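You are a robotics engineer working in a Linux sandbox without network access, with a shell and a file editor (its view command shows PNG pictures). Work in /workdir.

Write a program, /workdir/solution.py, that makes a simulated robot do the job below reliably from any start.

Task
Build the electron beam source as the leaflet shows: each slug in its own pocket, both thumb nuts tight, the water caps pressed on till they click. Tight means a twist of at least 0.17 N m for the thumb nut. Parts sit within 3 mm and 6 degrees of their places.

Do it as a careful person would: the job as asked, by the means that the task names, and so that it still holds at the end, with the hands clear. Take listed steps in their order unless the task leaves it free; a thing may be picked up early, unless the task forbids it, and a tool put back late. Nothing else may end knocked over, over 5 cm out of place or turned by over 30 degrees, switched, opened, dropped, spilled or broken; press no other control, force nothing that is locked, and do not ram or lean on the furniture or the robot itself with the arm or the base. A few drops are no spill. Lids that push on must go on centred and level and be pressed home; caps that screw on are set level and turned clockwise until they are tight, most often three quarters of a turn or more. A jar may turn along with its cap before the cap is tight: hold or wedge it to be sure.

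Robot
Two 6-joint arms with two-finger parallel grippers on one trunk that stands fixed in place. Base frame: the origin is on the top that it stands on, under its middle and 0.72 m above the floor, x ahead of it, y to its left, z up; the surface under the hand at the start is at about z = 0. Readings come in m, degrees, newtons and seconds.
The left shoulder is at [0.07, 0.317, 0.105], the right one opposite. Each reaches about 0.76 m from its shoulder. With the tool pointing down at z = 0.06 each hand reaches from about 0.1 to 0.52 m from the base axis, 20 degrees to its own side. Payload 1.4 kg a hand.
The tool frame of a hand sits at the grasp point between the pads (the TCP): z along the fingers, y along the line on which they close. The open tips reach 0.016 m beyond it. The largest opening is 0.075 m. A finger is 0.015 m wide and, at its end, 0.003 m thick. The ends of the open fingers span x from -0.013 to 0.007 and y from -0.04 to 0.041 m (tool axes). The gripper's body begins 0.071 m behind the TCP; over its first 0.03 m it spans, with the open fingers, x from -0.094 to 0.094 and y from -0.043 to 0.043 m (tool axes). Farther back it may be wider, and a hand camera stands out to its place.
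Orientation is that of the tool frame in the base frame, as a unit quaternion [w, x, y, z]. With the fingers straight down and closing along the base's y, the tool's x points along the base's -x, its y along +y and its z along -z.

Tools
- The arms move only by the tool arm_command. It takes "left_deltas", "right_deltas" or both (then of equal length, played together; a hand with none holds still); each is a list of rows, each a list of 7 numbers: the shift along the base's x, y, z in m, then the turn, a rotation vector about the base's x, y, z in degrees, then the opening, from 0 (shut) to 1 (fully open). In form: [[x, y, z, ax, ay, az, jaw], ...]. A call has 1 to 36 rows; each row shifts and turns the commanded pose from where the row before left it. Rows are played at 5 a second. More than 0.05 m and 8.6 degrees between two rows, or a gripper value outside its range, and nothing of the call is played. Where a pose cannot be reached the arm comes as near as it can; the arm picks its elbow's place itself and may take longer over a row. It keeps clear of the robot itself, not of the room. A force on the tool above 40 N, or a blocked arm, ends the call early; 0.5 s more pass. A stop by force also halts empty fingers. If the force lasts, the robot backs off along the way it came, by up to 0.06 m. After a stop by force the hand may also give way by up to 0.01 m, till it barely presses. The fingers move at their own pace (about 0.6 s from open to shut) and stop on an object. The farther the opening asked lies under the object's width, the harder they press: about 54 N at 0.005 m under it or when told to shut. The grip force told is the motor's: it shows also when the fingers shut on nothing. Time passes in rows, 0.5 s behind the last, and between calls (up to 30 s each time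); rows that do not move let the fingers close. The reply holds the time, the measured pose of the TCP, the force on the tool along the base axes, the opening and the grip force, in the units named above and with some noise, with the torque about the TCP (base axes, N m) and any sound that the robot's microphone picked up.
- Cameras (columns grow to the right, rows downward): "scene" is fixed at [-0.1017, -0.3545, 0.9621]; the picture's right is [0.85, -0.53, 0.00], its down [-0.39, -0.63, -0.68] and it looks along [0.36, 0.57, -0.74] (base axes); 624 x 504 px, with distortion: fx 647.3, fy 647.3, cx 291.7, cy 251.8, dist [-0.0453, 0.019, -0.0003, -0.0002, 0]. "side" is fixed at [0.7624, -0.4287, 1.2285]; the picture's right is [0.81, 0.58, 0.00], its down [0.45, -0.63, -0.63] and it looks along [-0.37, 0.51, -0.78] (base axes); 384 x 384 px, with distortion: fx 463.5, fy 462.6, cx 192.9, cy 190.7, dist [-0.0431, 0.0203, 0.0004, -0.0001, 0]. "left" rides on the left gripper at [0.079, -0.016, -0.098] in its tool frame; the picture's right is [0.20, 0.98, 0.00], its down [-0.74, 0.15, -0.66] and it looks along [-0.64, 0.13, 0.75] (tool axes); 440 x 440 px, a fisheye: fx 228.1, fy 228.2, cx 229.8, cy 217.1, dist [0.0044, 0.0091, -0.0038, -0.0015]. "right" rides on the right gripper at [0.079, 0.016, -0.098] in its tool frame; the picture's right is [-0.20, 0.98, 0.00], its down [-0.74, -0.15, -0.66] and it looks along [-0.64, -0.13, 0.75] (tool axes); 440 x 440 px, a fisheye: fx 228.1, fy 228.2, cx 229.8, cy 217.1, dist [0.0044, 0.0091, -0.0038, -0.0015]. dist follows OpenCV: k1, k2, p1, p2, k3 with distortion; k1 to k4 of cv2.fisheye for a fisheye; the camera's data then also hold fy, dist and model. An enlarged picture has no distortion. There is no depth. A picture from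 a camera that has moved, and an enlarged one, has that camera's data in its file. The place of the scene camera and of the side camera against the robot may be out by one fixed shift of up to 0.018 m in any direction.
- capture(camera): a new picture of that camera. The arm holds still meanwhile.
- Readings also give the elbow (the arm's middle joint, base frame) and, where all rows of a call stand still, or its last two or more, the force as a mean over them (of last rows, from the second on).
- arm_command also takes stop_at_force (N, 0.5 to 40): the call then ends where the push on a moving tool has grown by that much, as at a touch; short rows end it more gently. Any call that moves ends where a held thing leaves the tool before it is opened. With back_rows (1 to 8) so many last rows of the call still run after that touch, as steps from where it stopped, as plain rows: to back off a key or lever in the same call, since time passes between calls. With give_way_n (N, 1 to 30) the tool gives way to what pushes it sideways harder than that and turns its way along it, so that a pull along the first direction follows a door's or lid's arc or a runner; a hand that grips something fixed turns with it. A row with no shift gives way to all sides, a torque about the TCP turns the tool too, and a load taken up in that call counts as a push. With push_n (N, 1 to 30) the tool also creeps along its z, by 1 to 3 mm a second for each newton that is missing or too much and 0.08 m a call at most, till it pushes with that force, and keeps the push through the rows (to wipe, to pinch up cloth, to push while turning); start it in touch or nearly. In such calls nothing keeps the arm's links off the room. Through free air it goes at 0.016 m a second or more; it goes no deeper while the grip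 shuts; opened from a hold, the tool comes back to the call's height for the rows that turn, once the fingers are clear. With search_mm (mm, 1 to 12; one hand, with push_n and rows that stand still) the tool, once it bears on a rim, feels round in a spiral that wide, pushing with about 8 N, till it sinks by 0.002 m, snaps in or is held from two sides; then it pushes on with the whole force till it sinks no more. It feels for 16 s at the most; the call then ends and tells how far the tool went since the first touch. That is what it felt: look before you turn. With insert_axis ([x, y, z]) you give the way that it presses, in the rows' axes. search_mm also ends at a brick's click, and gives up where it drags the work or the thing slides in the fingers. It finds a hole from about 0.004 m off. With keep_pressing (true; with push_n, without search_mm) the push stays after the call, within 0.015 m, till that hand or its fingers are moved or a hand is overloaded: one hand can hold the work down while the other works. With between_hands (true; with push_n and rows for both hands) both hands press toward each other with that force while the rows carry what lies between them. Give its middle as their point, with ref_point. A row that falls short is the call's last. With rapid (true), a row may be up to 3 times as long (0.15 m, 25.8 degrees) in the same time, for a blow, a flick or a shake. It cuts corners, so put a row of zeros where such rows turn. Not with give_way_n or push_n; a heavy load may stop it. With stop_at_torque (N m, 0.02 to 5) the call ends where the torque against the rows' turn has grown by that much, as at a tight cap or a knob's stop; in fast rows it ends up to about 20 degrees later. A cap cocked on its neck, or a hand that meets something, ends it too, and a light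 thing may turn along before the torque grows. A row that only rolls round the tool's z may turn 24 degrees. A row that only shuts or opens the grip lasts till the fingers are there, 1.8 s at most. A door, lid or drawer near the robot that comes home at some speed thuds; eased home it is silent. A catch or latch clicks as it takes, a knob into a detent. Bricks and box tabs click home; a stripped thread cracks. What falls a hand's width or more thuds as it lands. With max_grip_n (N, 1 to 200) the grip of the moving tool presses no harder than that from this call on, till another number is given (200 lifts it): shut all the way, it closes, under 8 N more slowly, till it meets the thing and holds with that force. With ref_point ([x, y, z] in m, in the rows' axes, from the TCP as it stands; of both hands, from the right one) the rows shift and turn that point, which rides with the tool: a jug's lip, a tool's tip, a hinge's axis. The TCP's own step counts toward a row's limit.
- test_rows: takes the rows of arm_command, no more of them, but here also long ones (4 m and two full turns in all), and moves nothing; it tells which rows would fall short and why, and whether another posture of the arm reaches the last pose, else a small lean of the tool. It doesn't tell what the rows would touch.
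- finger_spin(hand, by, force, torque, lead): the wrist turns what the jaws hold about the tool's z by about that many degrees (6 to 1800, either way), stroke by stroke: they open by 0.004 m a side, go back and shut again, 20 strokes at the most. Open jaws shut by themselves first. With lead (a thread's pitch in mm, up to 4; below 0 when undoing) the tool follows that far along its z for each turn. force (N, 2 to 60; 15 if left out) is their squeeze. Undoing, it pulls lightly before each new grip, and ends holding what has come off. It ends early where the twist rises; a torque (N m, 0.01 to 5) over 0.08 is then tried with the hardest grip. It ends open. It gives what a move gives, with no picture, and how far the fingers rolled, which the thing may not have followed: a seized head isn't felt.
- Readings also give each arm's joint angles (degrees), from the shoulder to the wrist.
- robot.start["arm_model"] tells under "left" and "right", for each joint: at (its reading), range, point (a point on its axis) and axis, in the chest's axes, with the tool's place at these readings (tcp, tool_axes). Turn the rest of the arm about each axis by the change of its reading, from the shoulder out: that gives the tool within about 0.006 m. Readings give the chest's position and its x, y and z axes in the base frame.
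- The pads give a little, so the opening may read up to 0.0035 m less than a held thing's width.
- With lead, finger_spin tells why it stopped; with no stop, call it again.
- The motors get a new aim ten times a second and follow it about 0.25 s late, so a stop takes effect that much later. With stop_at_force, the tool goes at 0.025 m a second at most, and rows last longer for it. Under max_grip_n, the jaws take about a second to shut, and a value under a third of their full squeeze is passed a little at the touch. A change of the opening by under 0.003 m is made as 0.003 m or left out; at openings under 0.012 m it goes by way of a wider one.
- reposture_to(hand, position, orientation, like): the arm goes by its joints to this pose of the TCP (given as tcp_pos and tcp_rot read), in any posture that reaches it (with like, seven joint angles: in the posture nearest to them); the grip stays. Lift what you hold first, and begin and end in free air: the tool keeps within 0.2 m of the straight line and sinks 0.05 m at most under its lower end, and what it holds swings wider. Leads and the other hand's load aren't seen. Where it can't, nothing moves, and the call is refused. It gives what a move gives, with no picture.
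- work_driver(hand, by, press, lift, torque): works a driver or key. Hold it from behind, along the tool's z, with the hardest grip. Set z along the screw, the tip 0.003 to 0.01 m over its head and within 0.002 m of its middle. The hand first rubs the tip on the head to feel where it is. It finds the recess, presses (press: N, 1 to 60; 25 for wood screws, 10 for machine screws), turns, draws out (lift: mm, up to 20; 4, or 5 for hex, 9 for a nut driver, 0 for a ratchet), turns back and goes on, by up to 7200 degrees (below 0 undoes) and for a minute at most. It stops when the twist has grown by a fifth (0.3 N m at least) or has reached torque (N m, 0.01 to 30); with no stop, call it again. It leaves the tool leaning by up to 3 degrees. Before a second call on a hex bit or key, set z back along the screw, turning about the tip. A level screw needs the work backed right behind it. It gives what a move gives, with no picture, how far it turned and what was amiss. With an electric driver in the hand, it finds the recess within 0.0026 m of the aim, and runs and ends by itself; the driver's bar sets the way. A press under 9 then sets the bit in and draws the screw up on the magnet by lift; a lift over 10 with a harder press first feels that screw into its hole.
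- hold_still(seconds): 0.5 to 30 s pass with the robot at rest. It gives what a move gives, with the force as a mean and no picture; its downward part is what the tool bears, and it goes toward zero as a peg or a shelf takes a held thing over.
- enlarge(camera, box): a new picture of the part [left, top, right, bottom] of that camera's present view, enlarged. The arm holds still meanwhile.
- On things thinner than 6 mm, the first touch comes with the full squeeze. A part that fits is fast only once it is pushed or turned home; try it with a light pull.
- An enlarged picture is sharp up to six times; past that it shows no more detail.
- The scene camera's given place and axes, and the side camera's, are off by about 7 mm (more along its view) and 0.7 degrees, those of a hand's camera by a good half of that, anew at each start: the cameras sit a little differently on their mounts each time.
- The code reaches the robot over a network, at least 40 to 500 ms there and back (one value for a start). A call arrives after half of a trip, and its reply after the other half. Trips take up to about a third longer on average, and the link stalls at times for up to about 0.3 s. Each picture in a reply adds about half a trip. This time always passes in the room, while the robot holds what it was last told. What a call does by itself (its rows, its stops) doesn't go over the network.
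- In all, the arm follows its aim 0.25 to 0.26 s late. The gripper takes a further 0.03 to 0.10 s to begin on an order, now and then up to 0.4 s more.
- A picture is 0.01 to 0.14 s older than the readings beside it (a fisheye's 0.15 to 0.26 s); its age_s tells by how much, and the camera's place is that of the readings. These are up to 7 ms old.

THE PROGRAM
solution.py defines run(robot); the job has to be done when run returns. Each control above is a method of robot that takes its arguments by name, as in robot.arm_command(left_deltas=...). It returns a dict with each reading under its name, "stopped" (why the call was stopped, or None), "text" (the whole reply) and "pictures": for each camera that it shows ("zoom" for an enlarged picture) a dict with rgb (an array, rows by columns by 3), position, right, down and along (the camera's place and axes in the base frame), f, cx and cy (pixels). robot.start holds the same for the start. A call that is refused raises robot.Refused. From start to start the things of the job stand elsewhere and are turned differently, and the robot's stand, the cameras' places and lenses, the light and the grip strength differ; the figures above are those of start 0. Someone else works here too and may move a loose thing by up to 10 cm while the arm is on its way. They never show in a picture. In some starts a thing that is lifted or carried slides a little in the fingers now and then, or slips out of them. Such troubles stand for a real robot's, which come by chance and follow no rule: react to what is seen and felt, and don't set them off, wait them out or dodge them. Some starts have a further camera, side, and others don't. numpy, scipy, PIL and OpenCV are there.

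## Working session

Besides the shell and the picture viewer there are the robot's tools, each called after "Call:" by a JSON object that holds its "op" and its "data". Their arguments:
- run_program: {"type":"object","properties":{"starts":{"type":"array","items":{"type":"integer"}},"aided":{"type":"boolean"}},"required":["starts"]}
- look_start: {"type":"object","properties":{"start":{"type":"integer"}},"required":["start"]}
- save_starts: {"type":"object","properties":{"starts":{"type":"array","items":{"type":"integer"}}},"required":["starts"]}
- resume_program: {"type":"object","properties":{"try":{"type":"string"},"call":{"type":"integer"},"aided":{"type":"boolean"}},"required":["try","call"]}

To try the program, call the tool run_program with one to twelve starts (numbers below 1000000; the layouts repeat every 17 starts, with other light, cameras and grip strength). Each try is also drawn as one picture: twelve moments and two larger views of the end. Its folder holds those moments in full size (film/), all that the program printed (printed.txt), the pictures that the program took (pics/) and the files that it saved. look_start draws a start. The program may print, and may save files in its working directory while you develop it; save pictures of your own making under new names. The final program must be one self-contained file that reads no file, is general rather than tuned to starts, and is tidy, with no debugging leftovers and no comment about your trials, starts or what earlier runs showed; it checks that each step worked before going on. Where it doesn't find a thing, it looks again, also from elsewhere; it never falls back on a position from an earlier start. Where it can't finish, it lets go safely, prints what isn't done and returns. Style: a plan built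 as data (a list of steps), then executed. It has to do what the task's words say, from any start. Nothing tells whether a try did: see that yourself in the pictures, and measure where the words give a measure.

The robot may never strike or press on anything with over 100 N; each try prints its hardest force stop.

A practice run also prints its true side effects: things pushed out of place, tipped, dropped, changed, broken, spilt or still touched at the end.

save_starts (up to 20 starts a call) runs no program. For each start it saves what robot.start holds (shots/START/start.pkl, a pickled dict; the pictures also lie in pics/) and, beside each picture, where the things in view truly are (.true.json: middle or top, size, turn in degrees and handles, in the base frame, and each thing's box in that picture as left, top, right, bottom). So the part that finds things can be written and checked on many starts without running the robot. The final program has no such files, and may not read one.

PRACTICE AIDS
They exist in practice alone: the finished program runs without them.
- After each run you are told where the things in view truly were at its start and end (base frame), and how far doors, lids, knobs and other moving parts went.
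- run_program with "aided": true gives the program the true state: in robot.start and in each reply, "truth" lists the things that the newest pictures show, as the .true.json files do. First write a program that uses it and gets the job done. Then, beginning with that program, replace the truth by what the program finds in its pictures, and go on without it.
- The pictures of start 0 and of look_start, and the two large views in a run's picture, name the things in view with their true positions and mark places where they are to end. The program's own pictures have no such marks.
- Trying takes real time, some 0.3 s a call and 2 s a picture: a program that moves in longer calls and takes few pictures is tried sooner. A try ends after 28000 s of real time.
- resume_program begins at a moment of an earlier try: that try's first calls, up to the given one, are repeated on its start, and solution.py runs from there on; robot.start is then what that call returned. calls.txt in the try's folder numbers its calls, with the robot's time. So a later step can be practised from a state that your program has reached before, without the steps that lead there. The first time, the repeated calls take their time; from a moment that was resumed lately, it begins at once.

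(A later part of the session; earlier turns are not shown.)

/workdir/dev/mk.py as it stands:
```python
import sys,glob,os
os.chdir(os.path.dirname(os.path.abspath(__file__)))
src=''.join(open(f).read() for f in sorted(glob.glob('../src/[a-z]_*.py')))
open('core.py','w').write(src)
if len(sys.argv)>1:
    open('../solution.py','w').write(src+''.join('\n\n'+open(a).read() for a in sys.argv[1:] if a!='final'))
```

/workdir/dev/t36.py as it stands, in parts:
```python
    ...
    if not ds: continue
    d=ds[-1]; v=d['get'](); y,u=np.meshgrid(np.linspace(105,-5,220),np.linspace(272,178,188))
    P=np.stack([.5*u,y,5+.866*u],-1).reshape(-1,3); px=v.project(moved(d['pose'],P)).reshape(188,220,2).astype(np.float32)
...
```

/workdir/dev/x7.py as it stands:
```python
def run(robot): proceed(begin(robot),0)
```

View /workdir/pics/a.png

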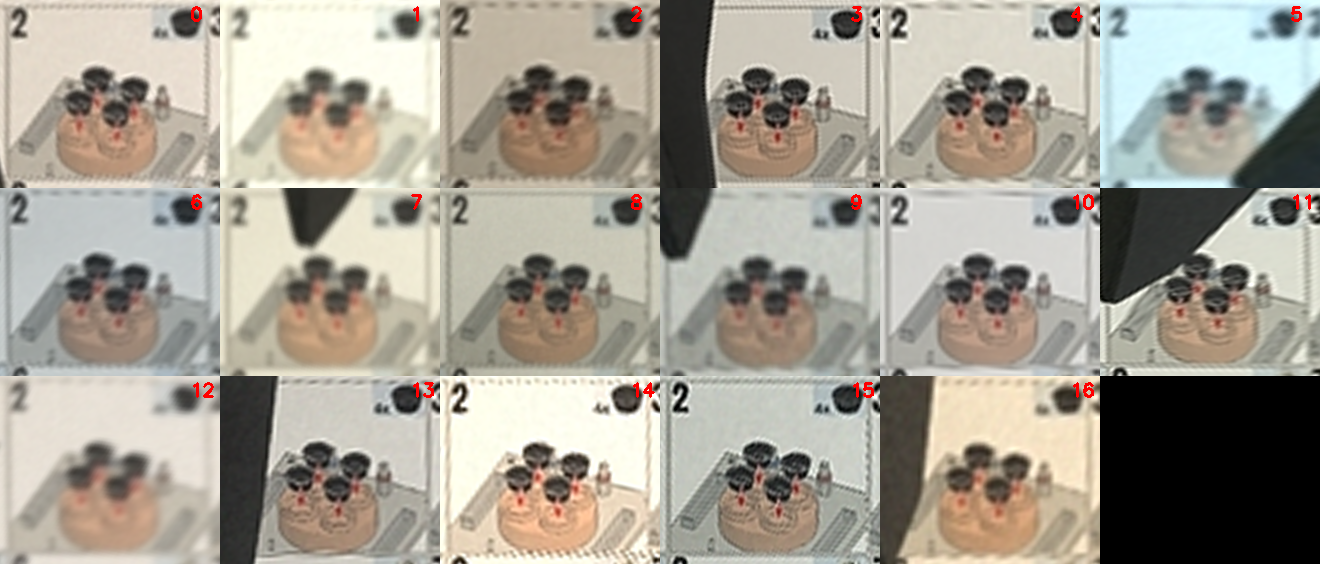

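```bash
cd /workdir/dev; sed -i 's/np.linspace(105,-5,220)/np.linspace(5,-105,220)/' t36.py; cat t36.py; python t36.py; wc -l ../src/*.py
```

```text
from dv import *
import glob
ims={}
for run in sorted(glob.glob('/workdir/runs/022_*')+glob.glob('/workdir/runs/027_*')+glob.glob('/workdir/runs/033_*')):
    lay=int(run.split('start')[1])%17
    ds=[d for d in loadfits(os.path.basename(run)) if d['shape']=='LEAFLET' and d['score']>.6]
    if not ds: continue
    d=ds[-1]; v=d['get'](); y,u=np.meshgrid(np.linspace(5,-105,220),np.linspace(272,178,188))
    P=np.stack([.5*u,y,5+.866*u],-1).reshape(-1,3); px=v.project(moved(d['pose'],P)).reshape(188,220,2).astype(np.float32)
    im=cv2.remap(np.ascontiguousarray(v.rgb[...,::-1]),px,None,cv2.INTER_CUBIC); cv2.putText(im,str(lay),(190,20),0,.6,(0,0,255),2)
    q=cv2.Laplacian(im,cv2.CV_32F).std()*(im.max(2)>0).mean()**8
    if q>ims.get(lay,(0,))[0]: ims[lay]=(q,im)
print(sorted(ims)); sheet([ims[k][1] for k in sorted(ims)],6)
[0, 1, 2, 3, 4, 5, 6, 7, 8, 9, 10, 11, 12, 13, 14, 15, 16]
  307 ../src/a_geometry.py
  220 ../src/b_models.py
  201 ../src/c_vision.py
  436 ../src/d_arm.py
  306 ../src/e_cell.py
  131 ../src/f_route.py
  315 ../src/g_skills.py
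   35 ../src/h_plan.py
   78 ../src/i_run.py
 2029 total
```

View /workdir/pics/a.png

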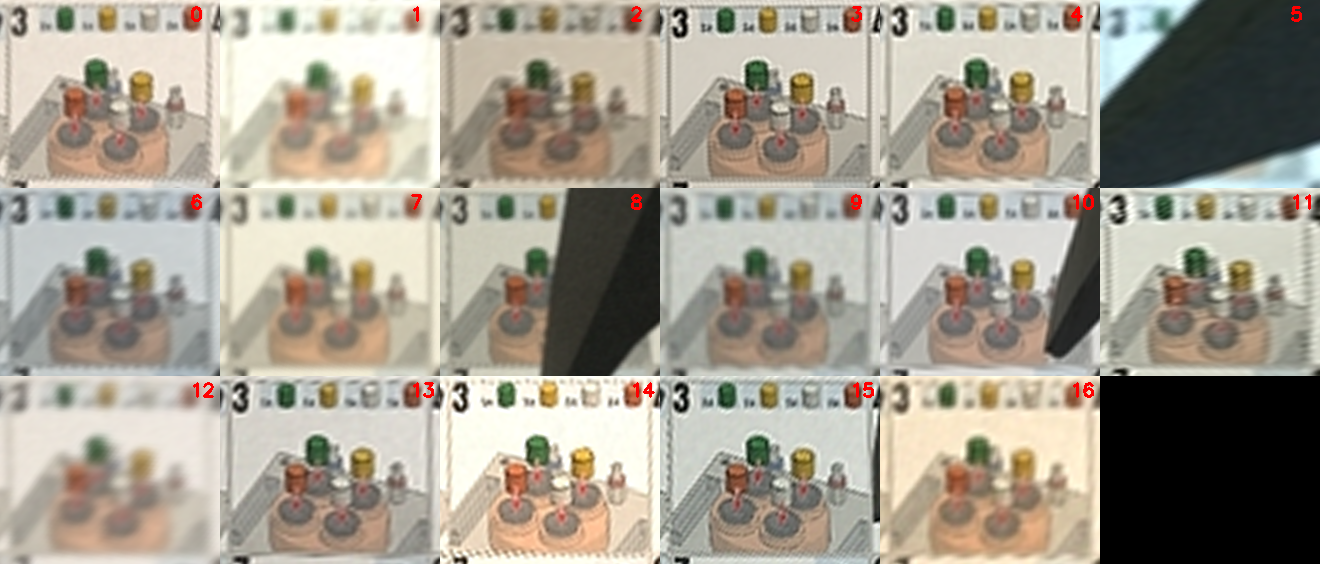

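```bash
cd /workdir/dev; python mk.py dbg.py x7.py; cat ../src/g_skills.py ../src/h_plan.py ../src/i_run.py
```

```text
# ----------------------------------------------------------------------------------------- skills

def widest_opening(arm, part, tool, wider):
    """The first of the openings at which the fingers stay clear of the part's neighbours."""
    joints, things = arm.joints_for(tool)[None], arm.cell.obstacles(arm, part)
    widths = part.kind.span(inv(part.pose) @ tool) + np.array(wider)
    gaps = np.nan_to_num([arm.clearance(joints, things, width, cap=6)[0] for width in widths])
    return next(width for width, gap in zip(widths, gaps) if gap > min(1.5, max(gaps) - 0.2))


def take(leg):
    """Looks at the part from close by, grips it and lifts it."""
    arm, part, cell = leg.arm, leg.part, leg.arm.cell
    arm.jaw, lift = part.kind.span(leg.hold) + 30, float(arm.headroom(leg.start @ leg.hold))
    arm.travel(arm.joints_for(shift(z=lift) @ leg.start @ leg.hold))
    part.pose = leg.start
    cell.confirm(arm, part)
    if norm(part.pose[:2, 3] - leg.start[:2, 3]) > 10:
        raise Trouble(f'the {part.name} has been moved')
    arm.jaw = widest_opening(arm, part, part.pose @ leg.hold, (22, 18, 14, 10, 8, 6))
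    above = shift(z=(part.corners[:, 2].max() - (part.pose @ leg.hold)[2, 3] + FINGERTIP + 5).clip(10, min(lift, 30)))
    arm.insist(arm.reach(above @ part.pose @ leg.hold, rest=2))
    cell.confirm(arm, part)
    grip = part.pose @ leg.hold
    arm.settle(above @ grip, 0.8)
    arm.insist(arm.reach(grip, 5.0, stop_at_force=14))
    arm.settle(grip, 0.6)
    arm.set_jaw(0)
    if not arm.spans(part.kind.span(leg.hold)):
        if arm.width < 3:
            cell.lose(part)
        raise Trouble(f'the fingers close to {arm.width:.0f} mm, so they do not have the {part.name}')
    arm.load, arm.held, part.seated = part, inv(arm.tool) @ part.pose, False
    arm.held[1, 3] = inv(leg.hold)[1, 3]
    arm.insist(arm.rise(lift, 12))


def measure(part, view, guesses):
    """Fits a part from guesses of pose, prior and tries, and tells whether it shows.

    The first guess is the one to be expected, so it needs less proof.
    """
    options = []
    for start, prior, tries in guesses:
        found = fit(part.shape, start, prior, view, part, tries)
        options.append((found.merit() - 0.08 * bool(options), found.pose))
        if found.merit() > 0.73:
            break
    merit, pose = max(options, key=lambda option: option[0])
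    part.pose = pose if merit > 0.45 else part.pose
    return merit > 0.45


def inspect_load(arm):
    """Measures how the part sits in the fingers, and tells whether it shows there."""
    part, axes = arm.load, np.kron(np.eye(2), arm.held[:3, :3])
    view = arm.look_at(moved(arm.tool @ arm.held, part.shape.corners), 14)
    spin = 5 if part.shape is CROSS else 1.5
    shows = measure(part, view, [(part.pose, axes.T @ spread(doubt, 0.4, doubt, 0.7, 3 * doubt, spin) @ axes, 1 + doubt)
                                 for doubt in (1, 3, 6)])
    arm.held = inv(arm.tool) @ part.pose
    return shows


def line_up(arm, pose, sight):
    """Brings the held part to a pose in free air."""
    if sight:
        arm.look_at_plate()
    before = arm.held
    if not inspect_load(arm):
        raise Trouble(f'the {arm.load.name} does not show in the fingers')
    slip = step_between(before, arm.held)
    if norm(slip[:3]) > 7 or norm(slip[3:]) > 9:
        raise Trouble(f'the {arm.load.name} has slid in the fingers')
    arm.settle(pose @ inv(arm.held))


def gap_under(arm, pose):
    return (arm.tool @ arm.held)[2, 3] - pose[2, 3]


def lower(arm, pose):
    """Lowers the held part toward a pose till it bears; tells how far above that it came to rest.

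    The joints' friction can pass for a touch, so it goes on for as long as the part gets lower.
    """
    gaps = [np.inf]
    while len(gaps) < 6:
        arrived = arm.reach(shift(z=-3) @ pose @ inv(arm.held), 4.0, rest=2, stop_at_force=8)
        arm.mind_load()
        gaps.append(gap_under(arm, pose))
        if arrived or gaps[-1] < 1.5 or gaps[-1] > gaps[-2] - 1:
            break
    return gaps[-1]


def feel_in(arm, pose):
    """Feels round for the hole with a part that bears on a rim, and pushes it in."""
    arm.send([], 5, push_n=10, search_mm=4, insert_axis=[0, 0, -1])
    arm.aim = arm.reading
    arm.mind_load()
    return gap_under(arm, pose)


def let_go(arm, lift):
    """Opens the fingers round the part and draws the hand up."""
    part = arm.load
    part.pose = arm.tool @ arm.held
    arm.slide(step_between(arm.aim, arm.reading) * [0, 0, 1, 0, 0, 0], rest=0)
    arm.load = None
    arm.set_jaw(widest_opening(arm, part, arm.tool, (10, 8, 6)))
    arm.insist(arm.rise(lift))


def set_down(arm, pose):
    """Leaves the held part on the bench."""
    part = arm.load
    arm.travel(arm.joints_for(shift(z=LIFT) @ pose @ inv(arm.held)))
    line_up(arm, shift(z=8) @ pose, sight=False)
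    lower(arm, shift(z=-1) @ pose)
    let_go(arm, LIFT)
    part.pose = part.kind.settled(pose)
    arm.cell.confirm(arm, part)


def put_aside(arm):
    """Leaves the held part on the bench, going by touch alone."""
    part, grip = arm.load, inv(arm.held)
    options = [rate(arm, part, landings(part, berth), grip[None], LIFT) for berth in berths(arm.cell, part)]
    pose = min(options, key=lambda option: option[0][0])[1][0]
    arm.travel(arm.joints_for(shift(z=LIFT) @ pose @ grip))
    lower(arm, shift(z=-1) @ pose)
    let_go(arm, LIFT)
    arm.cell.lose(part)


def near_seat(part, step, within):
    return part.name == step.part and norm(part.middle[:2] - step.seat[:2, 3]) < within


def look_in_nests(cell, step):
    """Takes up a part again that was lost over its seat or its rack, if it has come to rest in there."""
    for lost in [part for part in cell.refuted[-1:] if part.name == step.part]:
        slots = [rack.pose @ slot for rack in cell.racks for slot in RACK_SLOTS if lost.shape is POLE]
        for nest in [step.seat] + slots:
            part = Part(lost.kind, nest, lost.colour)
            if norm(part.middle[:2] - lost.middle[:2]) < 30 and locate(cell.go_close(part), part, nest):
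                return cell.parts.append(part)


def candidates(cell, step):
    """The parts that would do for a step; one that is in a hand or amiss in the seat comes first."""
    held = [arm.load for arm in cell.arms if arm.load]
    if not held and step.part in cell.missing():
        look_in_nests(cell, step)
        cell.search([step.part])
    loose = [part for part in cell.parts if part.name == step.part and not part.seated]
    parts = held or [part for part in loose if near_seat(part, step, 12)] or loose
    if not parts:
        for other in [part for part in cell.parts if step.part.endswith(part.kind.name) and not part.seated]:
            cell.confirm(cell.go_close(other), other)    # its colour may have been misjudged
        raise Impasse(f'no {step.part} is found')
    for part in parts:
        if not part.ends_known:
            cell.tell_ends(part)
    return parts


def fetch(cell, step):
    """Gets a part into a hand that can bring it to the step's seat, by way of berths if need be."""
    for _ in range(5):
        leg = choose_leg(cell, candidates(cell, step), step)
        if not leg.arm.load:
            cell.attempt = cell.call(leg.arm), leg.start @ leg.hold
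            take(leg)
        cell.attempt = leg.arm, leg.end @ leg.hold
        if leg.final:
            return leg.arm, leg.part, leg.end
        set_down(leg.arm, leg.end)
    raise Trouble(f'the {step.part} gets no nearer to its place')


def insert(arm, step, seat):
    """Lines the held part up just over where it can first touch, and lowers it in."""
    arm.travel(arm.joints_for(shift(z=step.lift) @ seat @ inv(arm.held)))
    for height in (step.depth + 4, step.depth + 2):
        line_up(arm, shift(z=height) @ seat, sight=True)
    gap = lower(arm, seat)
    if gap > step.proud + 2.5:
        gap = feel_in(arm, seat)
    if not -6 < gap < step.proud + 2.5:
        raise Trouble(f'the {arm.load.name} stops at {gap:+.0f} mm from its seat')


def locate(arm, part, seat):
    """Measures how a part sits at its seat, and tells whether it shows there."""
    part.pose = seat
    arm.look_at_plate()
    view = arm.look_at(moved(seat, part.shape.corners * [1, 1, 1.3]), 14)
    starts = [(seat, 1), (seat, 3)] + [(seat @ lean, 2) for lean in SLOT_LEANS if part.shape is POLE]
    return measure(part, view, [(start, doubt ** 2 * spread_at(start, 1.2, 2, 2, 2), 1 + doubt) for start, doubt in starts])


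def misfit(part, seat):
    """How far a part is from its seat, in mm and in degrees."""
    turn = untwist(inv(seat) @ part.pose)[3:]
    return norm(part.middle - moved(seat, [part.shape.middle])[0]), norm(turn if part.kind.repeat else turn[:2])


def verify(arm, part, seat):
    """Checks that a part sits at its seat; if it seems not to, it is looked at again from elsewhere."""
    for again in (False, True):
        shows = locate(arm.cell.go_close(part) if again else arm, part, seat)
        off, askew = misfit(part, seat)
        part.seated = shows and off < 2.4 and askew < 4.7
        if part.seated:
            part.pose = seat
            return
    if not shows:
        arm.cell.lose(part)
        raise Trouble(f'the {part.name} does not show at its place')
    raise Trouble(f'the {part.name} sits {off:.0f} mm and {askew:.0f} degrees off')


def place(cell, step):
    """Puts a part in its place."""
    arm, part, seat = fetch(cell, step)
    insert(arm, step, seat)
    let_go(arm, step.lift)
    verify(arm, part, seat)


def press_on(cell, step):
    """Sets a cap on its nipple and pushes harder, bit by bit, till it clicks."""
    arm, part, seat = fetch(cell, step)
    cell.sounds = ''
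    insert(arm, step, seat)
    for _ in range(14):
        if 'snap' in cell.sounds or arm.push > 33 or gap_under(arm, seat) < -7.5 or not arm.slide(np.r_[0, 0, -2.5, 0, 0, 0], rest=2):
            break
    let_go(arm, step.lift)
    if 'snap' not in cell.sounds:
        part.pose = seat
        raise Trouble(f'the {part.name} does not click')
    verify(arm, part, seat)


def nut_grips(seat, turns, heights):
    """Poses of the tool over a nut, turned clockwise by the turns."""
    return shift(z=5 + FINGERTIP + heights) @ seat @ rot('z', -turns) @ DOWN


def free_stroke(arm, part, seat):
    """The turns, in steps of a row, through which a hand can swing round a nut."""
    turns = np.arange(-360, 361, 12)
    joints = arm.joints_for(nut_grips(seat, turns, 0))
    free = (arm.leeway(joints) > 4) & (arm.leeway(arm.joints_for(nut_grips(seat, turns, 30))) > 2)
    if free.any():
        free[free] = arm.clearance(joints[free], arm.cell.obstacles(arm, part, True), 40, swell=1.1, cap=6) > 0.5
    return max((run[free[np.searchsorted(turns, run)]] for run in np.split(turns, np.flatnonzero(np.diff(free)) + 1)), key=len)[:19]


def pull_tight(arm, grips, idle):
    """Turns on step by step, and tells whether the twist has got well over what is asked."""
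    readings, twists, k = arm.reading_for(grips), [0.0], 0
    while k + 3 < len(readings):
        stride = 1 if max(twists[-3:]) > 0.6 * TIGHT else 3
        arm.slide(step_between(readings[k], readings[k + stride]), rest=2)
        twists.append(arm.torque - idle)
        k += stride
        if min(twists[-2:]) > 1.8 * TIGHT or twists[-1] > 2.4 * TIGHT or (np.array(twists) > 1.45 * TIGHT).sum() > 5:
            return True
    return False


def tighten(cell, step):
    """Runs a nut down its stud stroke by stroke, feeling for the twist near the end, and pulls it tight."""
    seat = step.seat
    part = min(cell.parts, key=lambda part: norm(part.pose[:3, 3] - seat[:3, 3]) + 1000 * (part.name != step.part))
    arm, stroke = max(((arm, free_stroke(arm, part, seat)) for arm in cell.arms), key=lambda pair: len(pair[1]))
    if len(stroke) < 5:
        raise Trouble('there is no room to turn the nut')
    cell.call(arm).jaw = part.kind.width + 12
    arm.travel(arm.joints_for(nut_grips(seat, stroke[0], 30)))
    if not locate(arm, part, part.pose) or norm(part.pose[:2, 3] - seat[:2, 3]) > 4:
        raise Trouble('the nut does not show on its stud')
    height, torques = part.pose[2, 3] - seat[2, 3], [0.05]
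    arm.settle(nut_grips(seat, stroke[0], 20), 0.8)
    arm.insist(arm.reach(nut_grips(seat, stroke[0], max(height, 0)), 5.0, stop_at_force=14))

    def turned():
        return stroke.mean() + heading((inv(nut_grips(seat, stroke.mean(), 0)) @ arm.tool)[:, 0])

    while height > -3:
        part.pose = shift(z=max(height, 0)) @ seat
        arm.settle(nut_grips(part.pose, stroke[0], 0), 1.0)
        arm.set_jaw(0)
        if not arm.spans(part.kind.width):
            raise Trouble(f'the fingers close to {arm.width:.0f} mm, so they do not have the nut')
        if height > 1.3 and torques[-1] < np.median(torques) + 0.7 * TIGHT:
            arm.trace(nut_grips(part.pose, stroke, -THREAD * (stroke - stroke[0]) / 360)[:-1])
            torques.append(arm.torque)
        elif pull_tight(arm, nut_grips(part.pose, np.arange(turned(), stroke[-1], 3.0), 0), np.median(torques[:6])):
            break
        height -= THREAD * (turned() - stroke[0]) / 360
        arm.set_jaw(part.kind.width + 12)
        back = np.linspace(turned(), stroke[0], 2 + int(abs(turned() - stroke[0]) / 18))
        arm.insist(arm.trace(nut_grips(seat, back, max(height, 0))))
    else:
        raise Trouble('the nut does not get tight')
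    arm.set_jaw(part.kind.width + 12)
    arm.insist(arm.rise(25))
    verify(arm, part, seat)


# ------------------------------------------------------------------------------------------- plan

@dataclass(frozen=True, eq=False)
class Step:
    skill: Callable
    part: str
    seat: np.ndarray       # the part's pose when the step is done
    depth: float = 0.0     # how far it goes down from where it can first touch
    proud: float = 0.0     # how much of that is left when it has merely been set on
    slant: float = 35.0    # how far the hand may lean meanwhile

    @property
    def lift(self):
        return max(self.depth + 15, LIFT - self.seat[2, 3])

    def __str__(self):
        x, y = self.seat[:2, 3]
        return f'{self.skill.__name__.replace("_", " ")} the {self.part} at x {x:.0f}, y {y:.0f} mm on the plate'


SLUG_POCKETS = {'green': (1, 1), 'yellow': (1, -1), 'white': (-1, -1), 'orange': (-1, 1)}
PLAN = [
    *[Step(place, 'liner', shift(*POCKETS[pocket], 43.1), 8.6) for pocket in SLUG_POCKETS.values()],
    *[Step(place, f'{colour} slug', shift(*POCKETS[pocket], 47), 13.3) for colour, pocket in SLUG_POCKETS.items()],
    Step(place, 'cross', shift(15, 0, 42), 18.3),
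    *[Step(place, 'pole piece', shift(*slot, 12), 14.5) for slot in SLOTS.values()],
    *[Step(place, 'insulator', shift(*stud, 12), 44) for stud in STUDS.values()],
    Step(place, 'emitter', shift(-93, 0, 30) @ rot('z', 90), 26),
    *[step for stud in STUDS.values() for step in (Step(place, 'nut', shift(*stud, 50.1), 6, slant=12),
                                                   Step(tighten, 'nut', shift(*stud, 44)))],
    Step(press_on, 'blue cap', shift(*NIPPLES[1], 39.8), 17.2, proud=4, slant=60),
    Step(press_on, 'red cap', shift(*NIPPLES[-1], 39.8), 17.2, proud=4, slant=60)]
KIT = [step.part for step in PLAN if step.skill is not tighten]


# ---------------------------------------------------------------------------------- carrying it out

def survey(cell):
    """Finds the plate, the arms' errors, the leaflet and the parts."""
    if cell.stand is None:
        cell.place_cameras()
    for arm in cell.arms:
        if arm.parking is None:
            cell.calibrate(arm)
            cell.find_leaflet(arm)
            cell.park(arm)
    cell.search(cell.kit)
    cell.surveyed = True


def get_clear(arm):
    """Gets a hand up and clear after a trouble, and notes if it has lost its load."""
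    if arm.load and not arm.holds_load():
        arm.load.pose = arm.tool @ arm.held
        arm.cell.lose(arm.load)
        arm.load = None
    if not arm.load and arm.width < 60:
        arm.set_jaw(arm.width + 8)
    arm.rise_clear()


def recover(cell):
    """Finds out after a trouble what the hands still hold, and how."""
    for arm in cell.arms if cell.stand is not None else []:
        get_clear(arm)
        if arm.load and not inspect_load(arm):
            put_aside(arm)


def persist(cell, action, *arguments, tries=14):
    """Tries an action till it works, each time from where things then are; tells whether it did."""
    used = 0
    while used < tries:
        cell.attempt = None
        try:
            if used:
                recover(cell)
            action(cell, *arguments)
            return True
        except (Trouble, ValueError, cell.robot.Refused) as trouble:
            print(f'Trouble: {trouble}')
            cell.shunned += [cell.attempt] if cell.attempt else []
            used += getattr(trouble, 'weight', 1)
    return False


def wind_up(cell, arm):
    """Leaves on the bench what a hand still holds, and folds the arm away."""
    get_clear(arm)
    if arm.load:
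        put_aside(arm)
    cell.park(arm)


def release(cell, arm):
    """Lowers a held part straight down till it bears, and lets go of it."""
    if arm.load:
        arm.slide(np.r_[0, 0, -moved(arm.tool, arm.load_points())[:, 2].min() - 3, 0, 0, 0], 4.0, stop_at_force=10)
        let_go(arm, LIFT)


def run(robot):
    cell, to_do = Cell(robot, KIT), list(PLAN)
    if persist(cell, survey, tries=4):
        while to_do and persist(cell, to_do[0].skill, to_do[0]):
            print(f'Done: {to_do.pop(0)}')
    for arm in cell.arms if cell.stand is not None else []:
        if not persist(cell, wind_up, arm, tries=3):
            persist(cell, release, arm, tries=2)
    for step in to_do:
        print(f'Not done: {step}')
```

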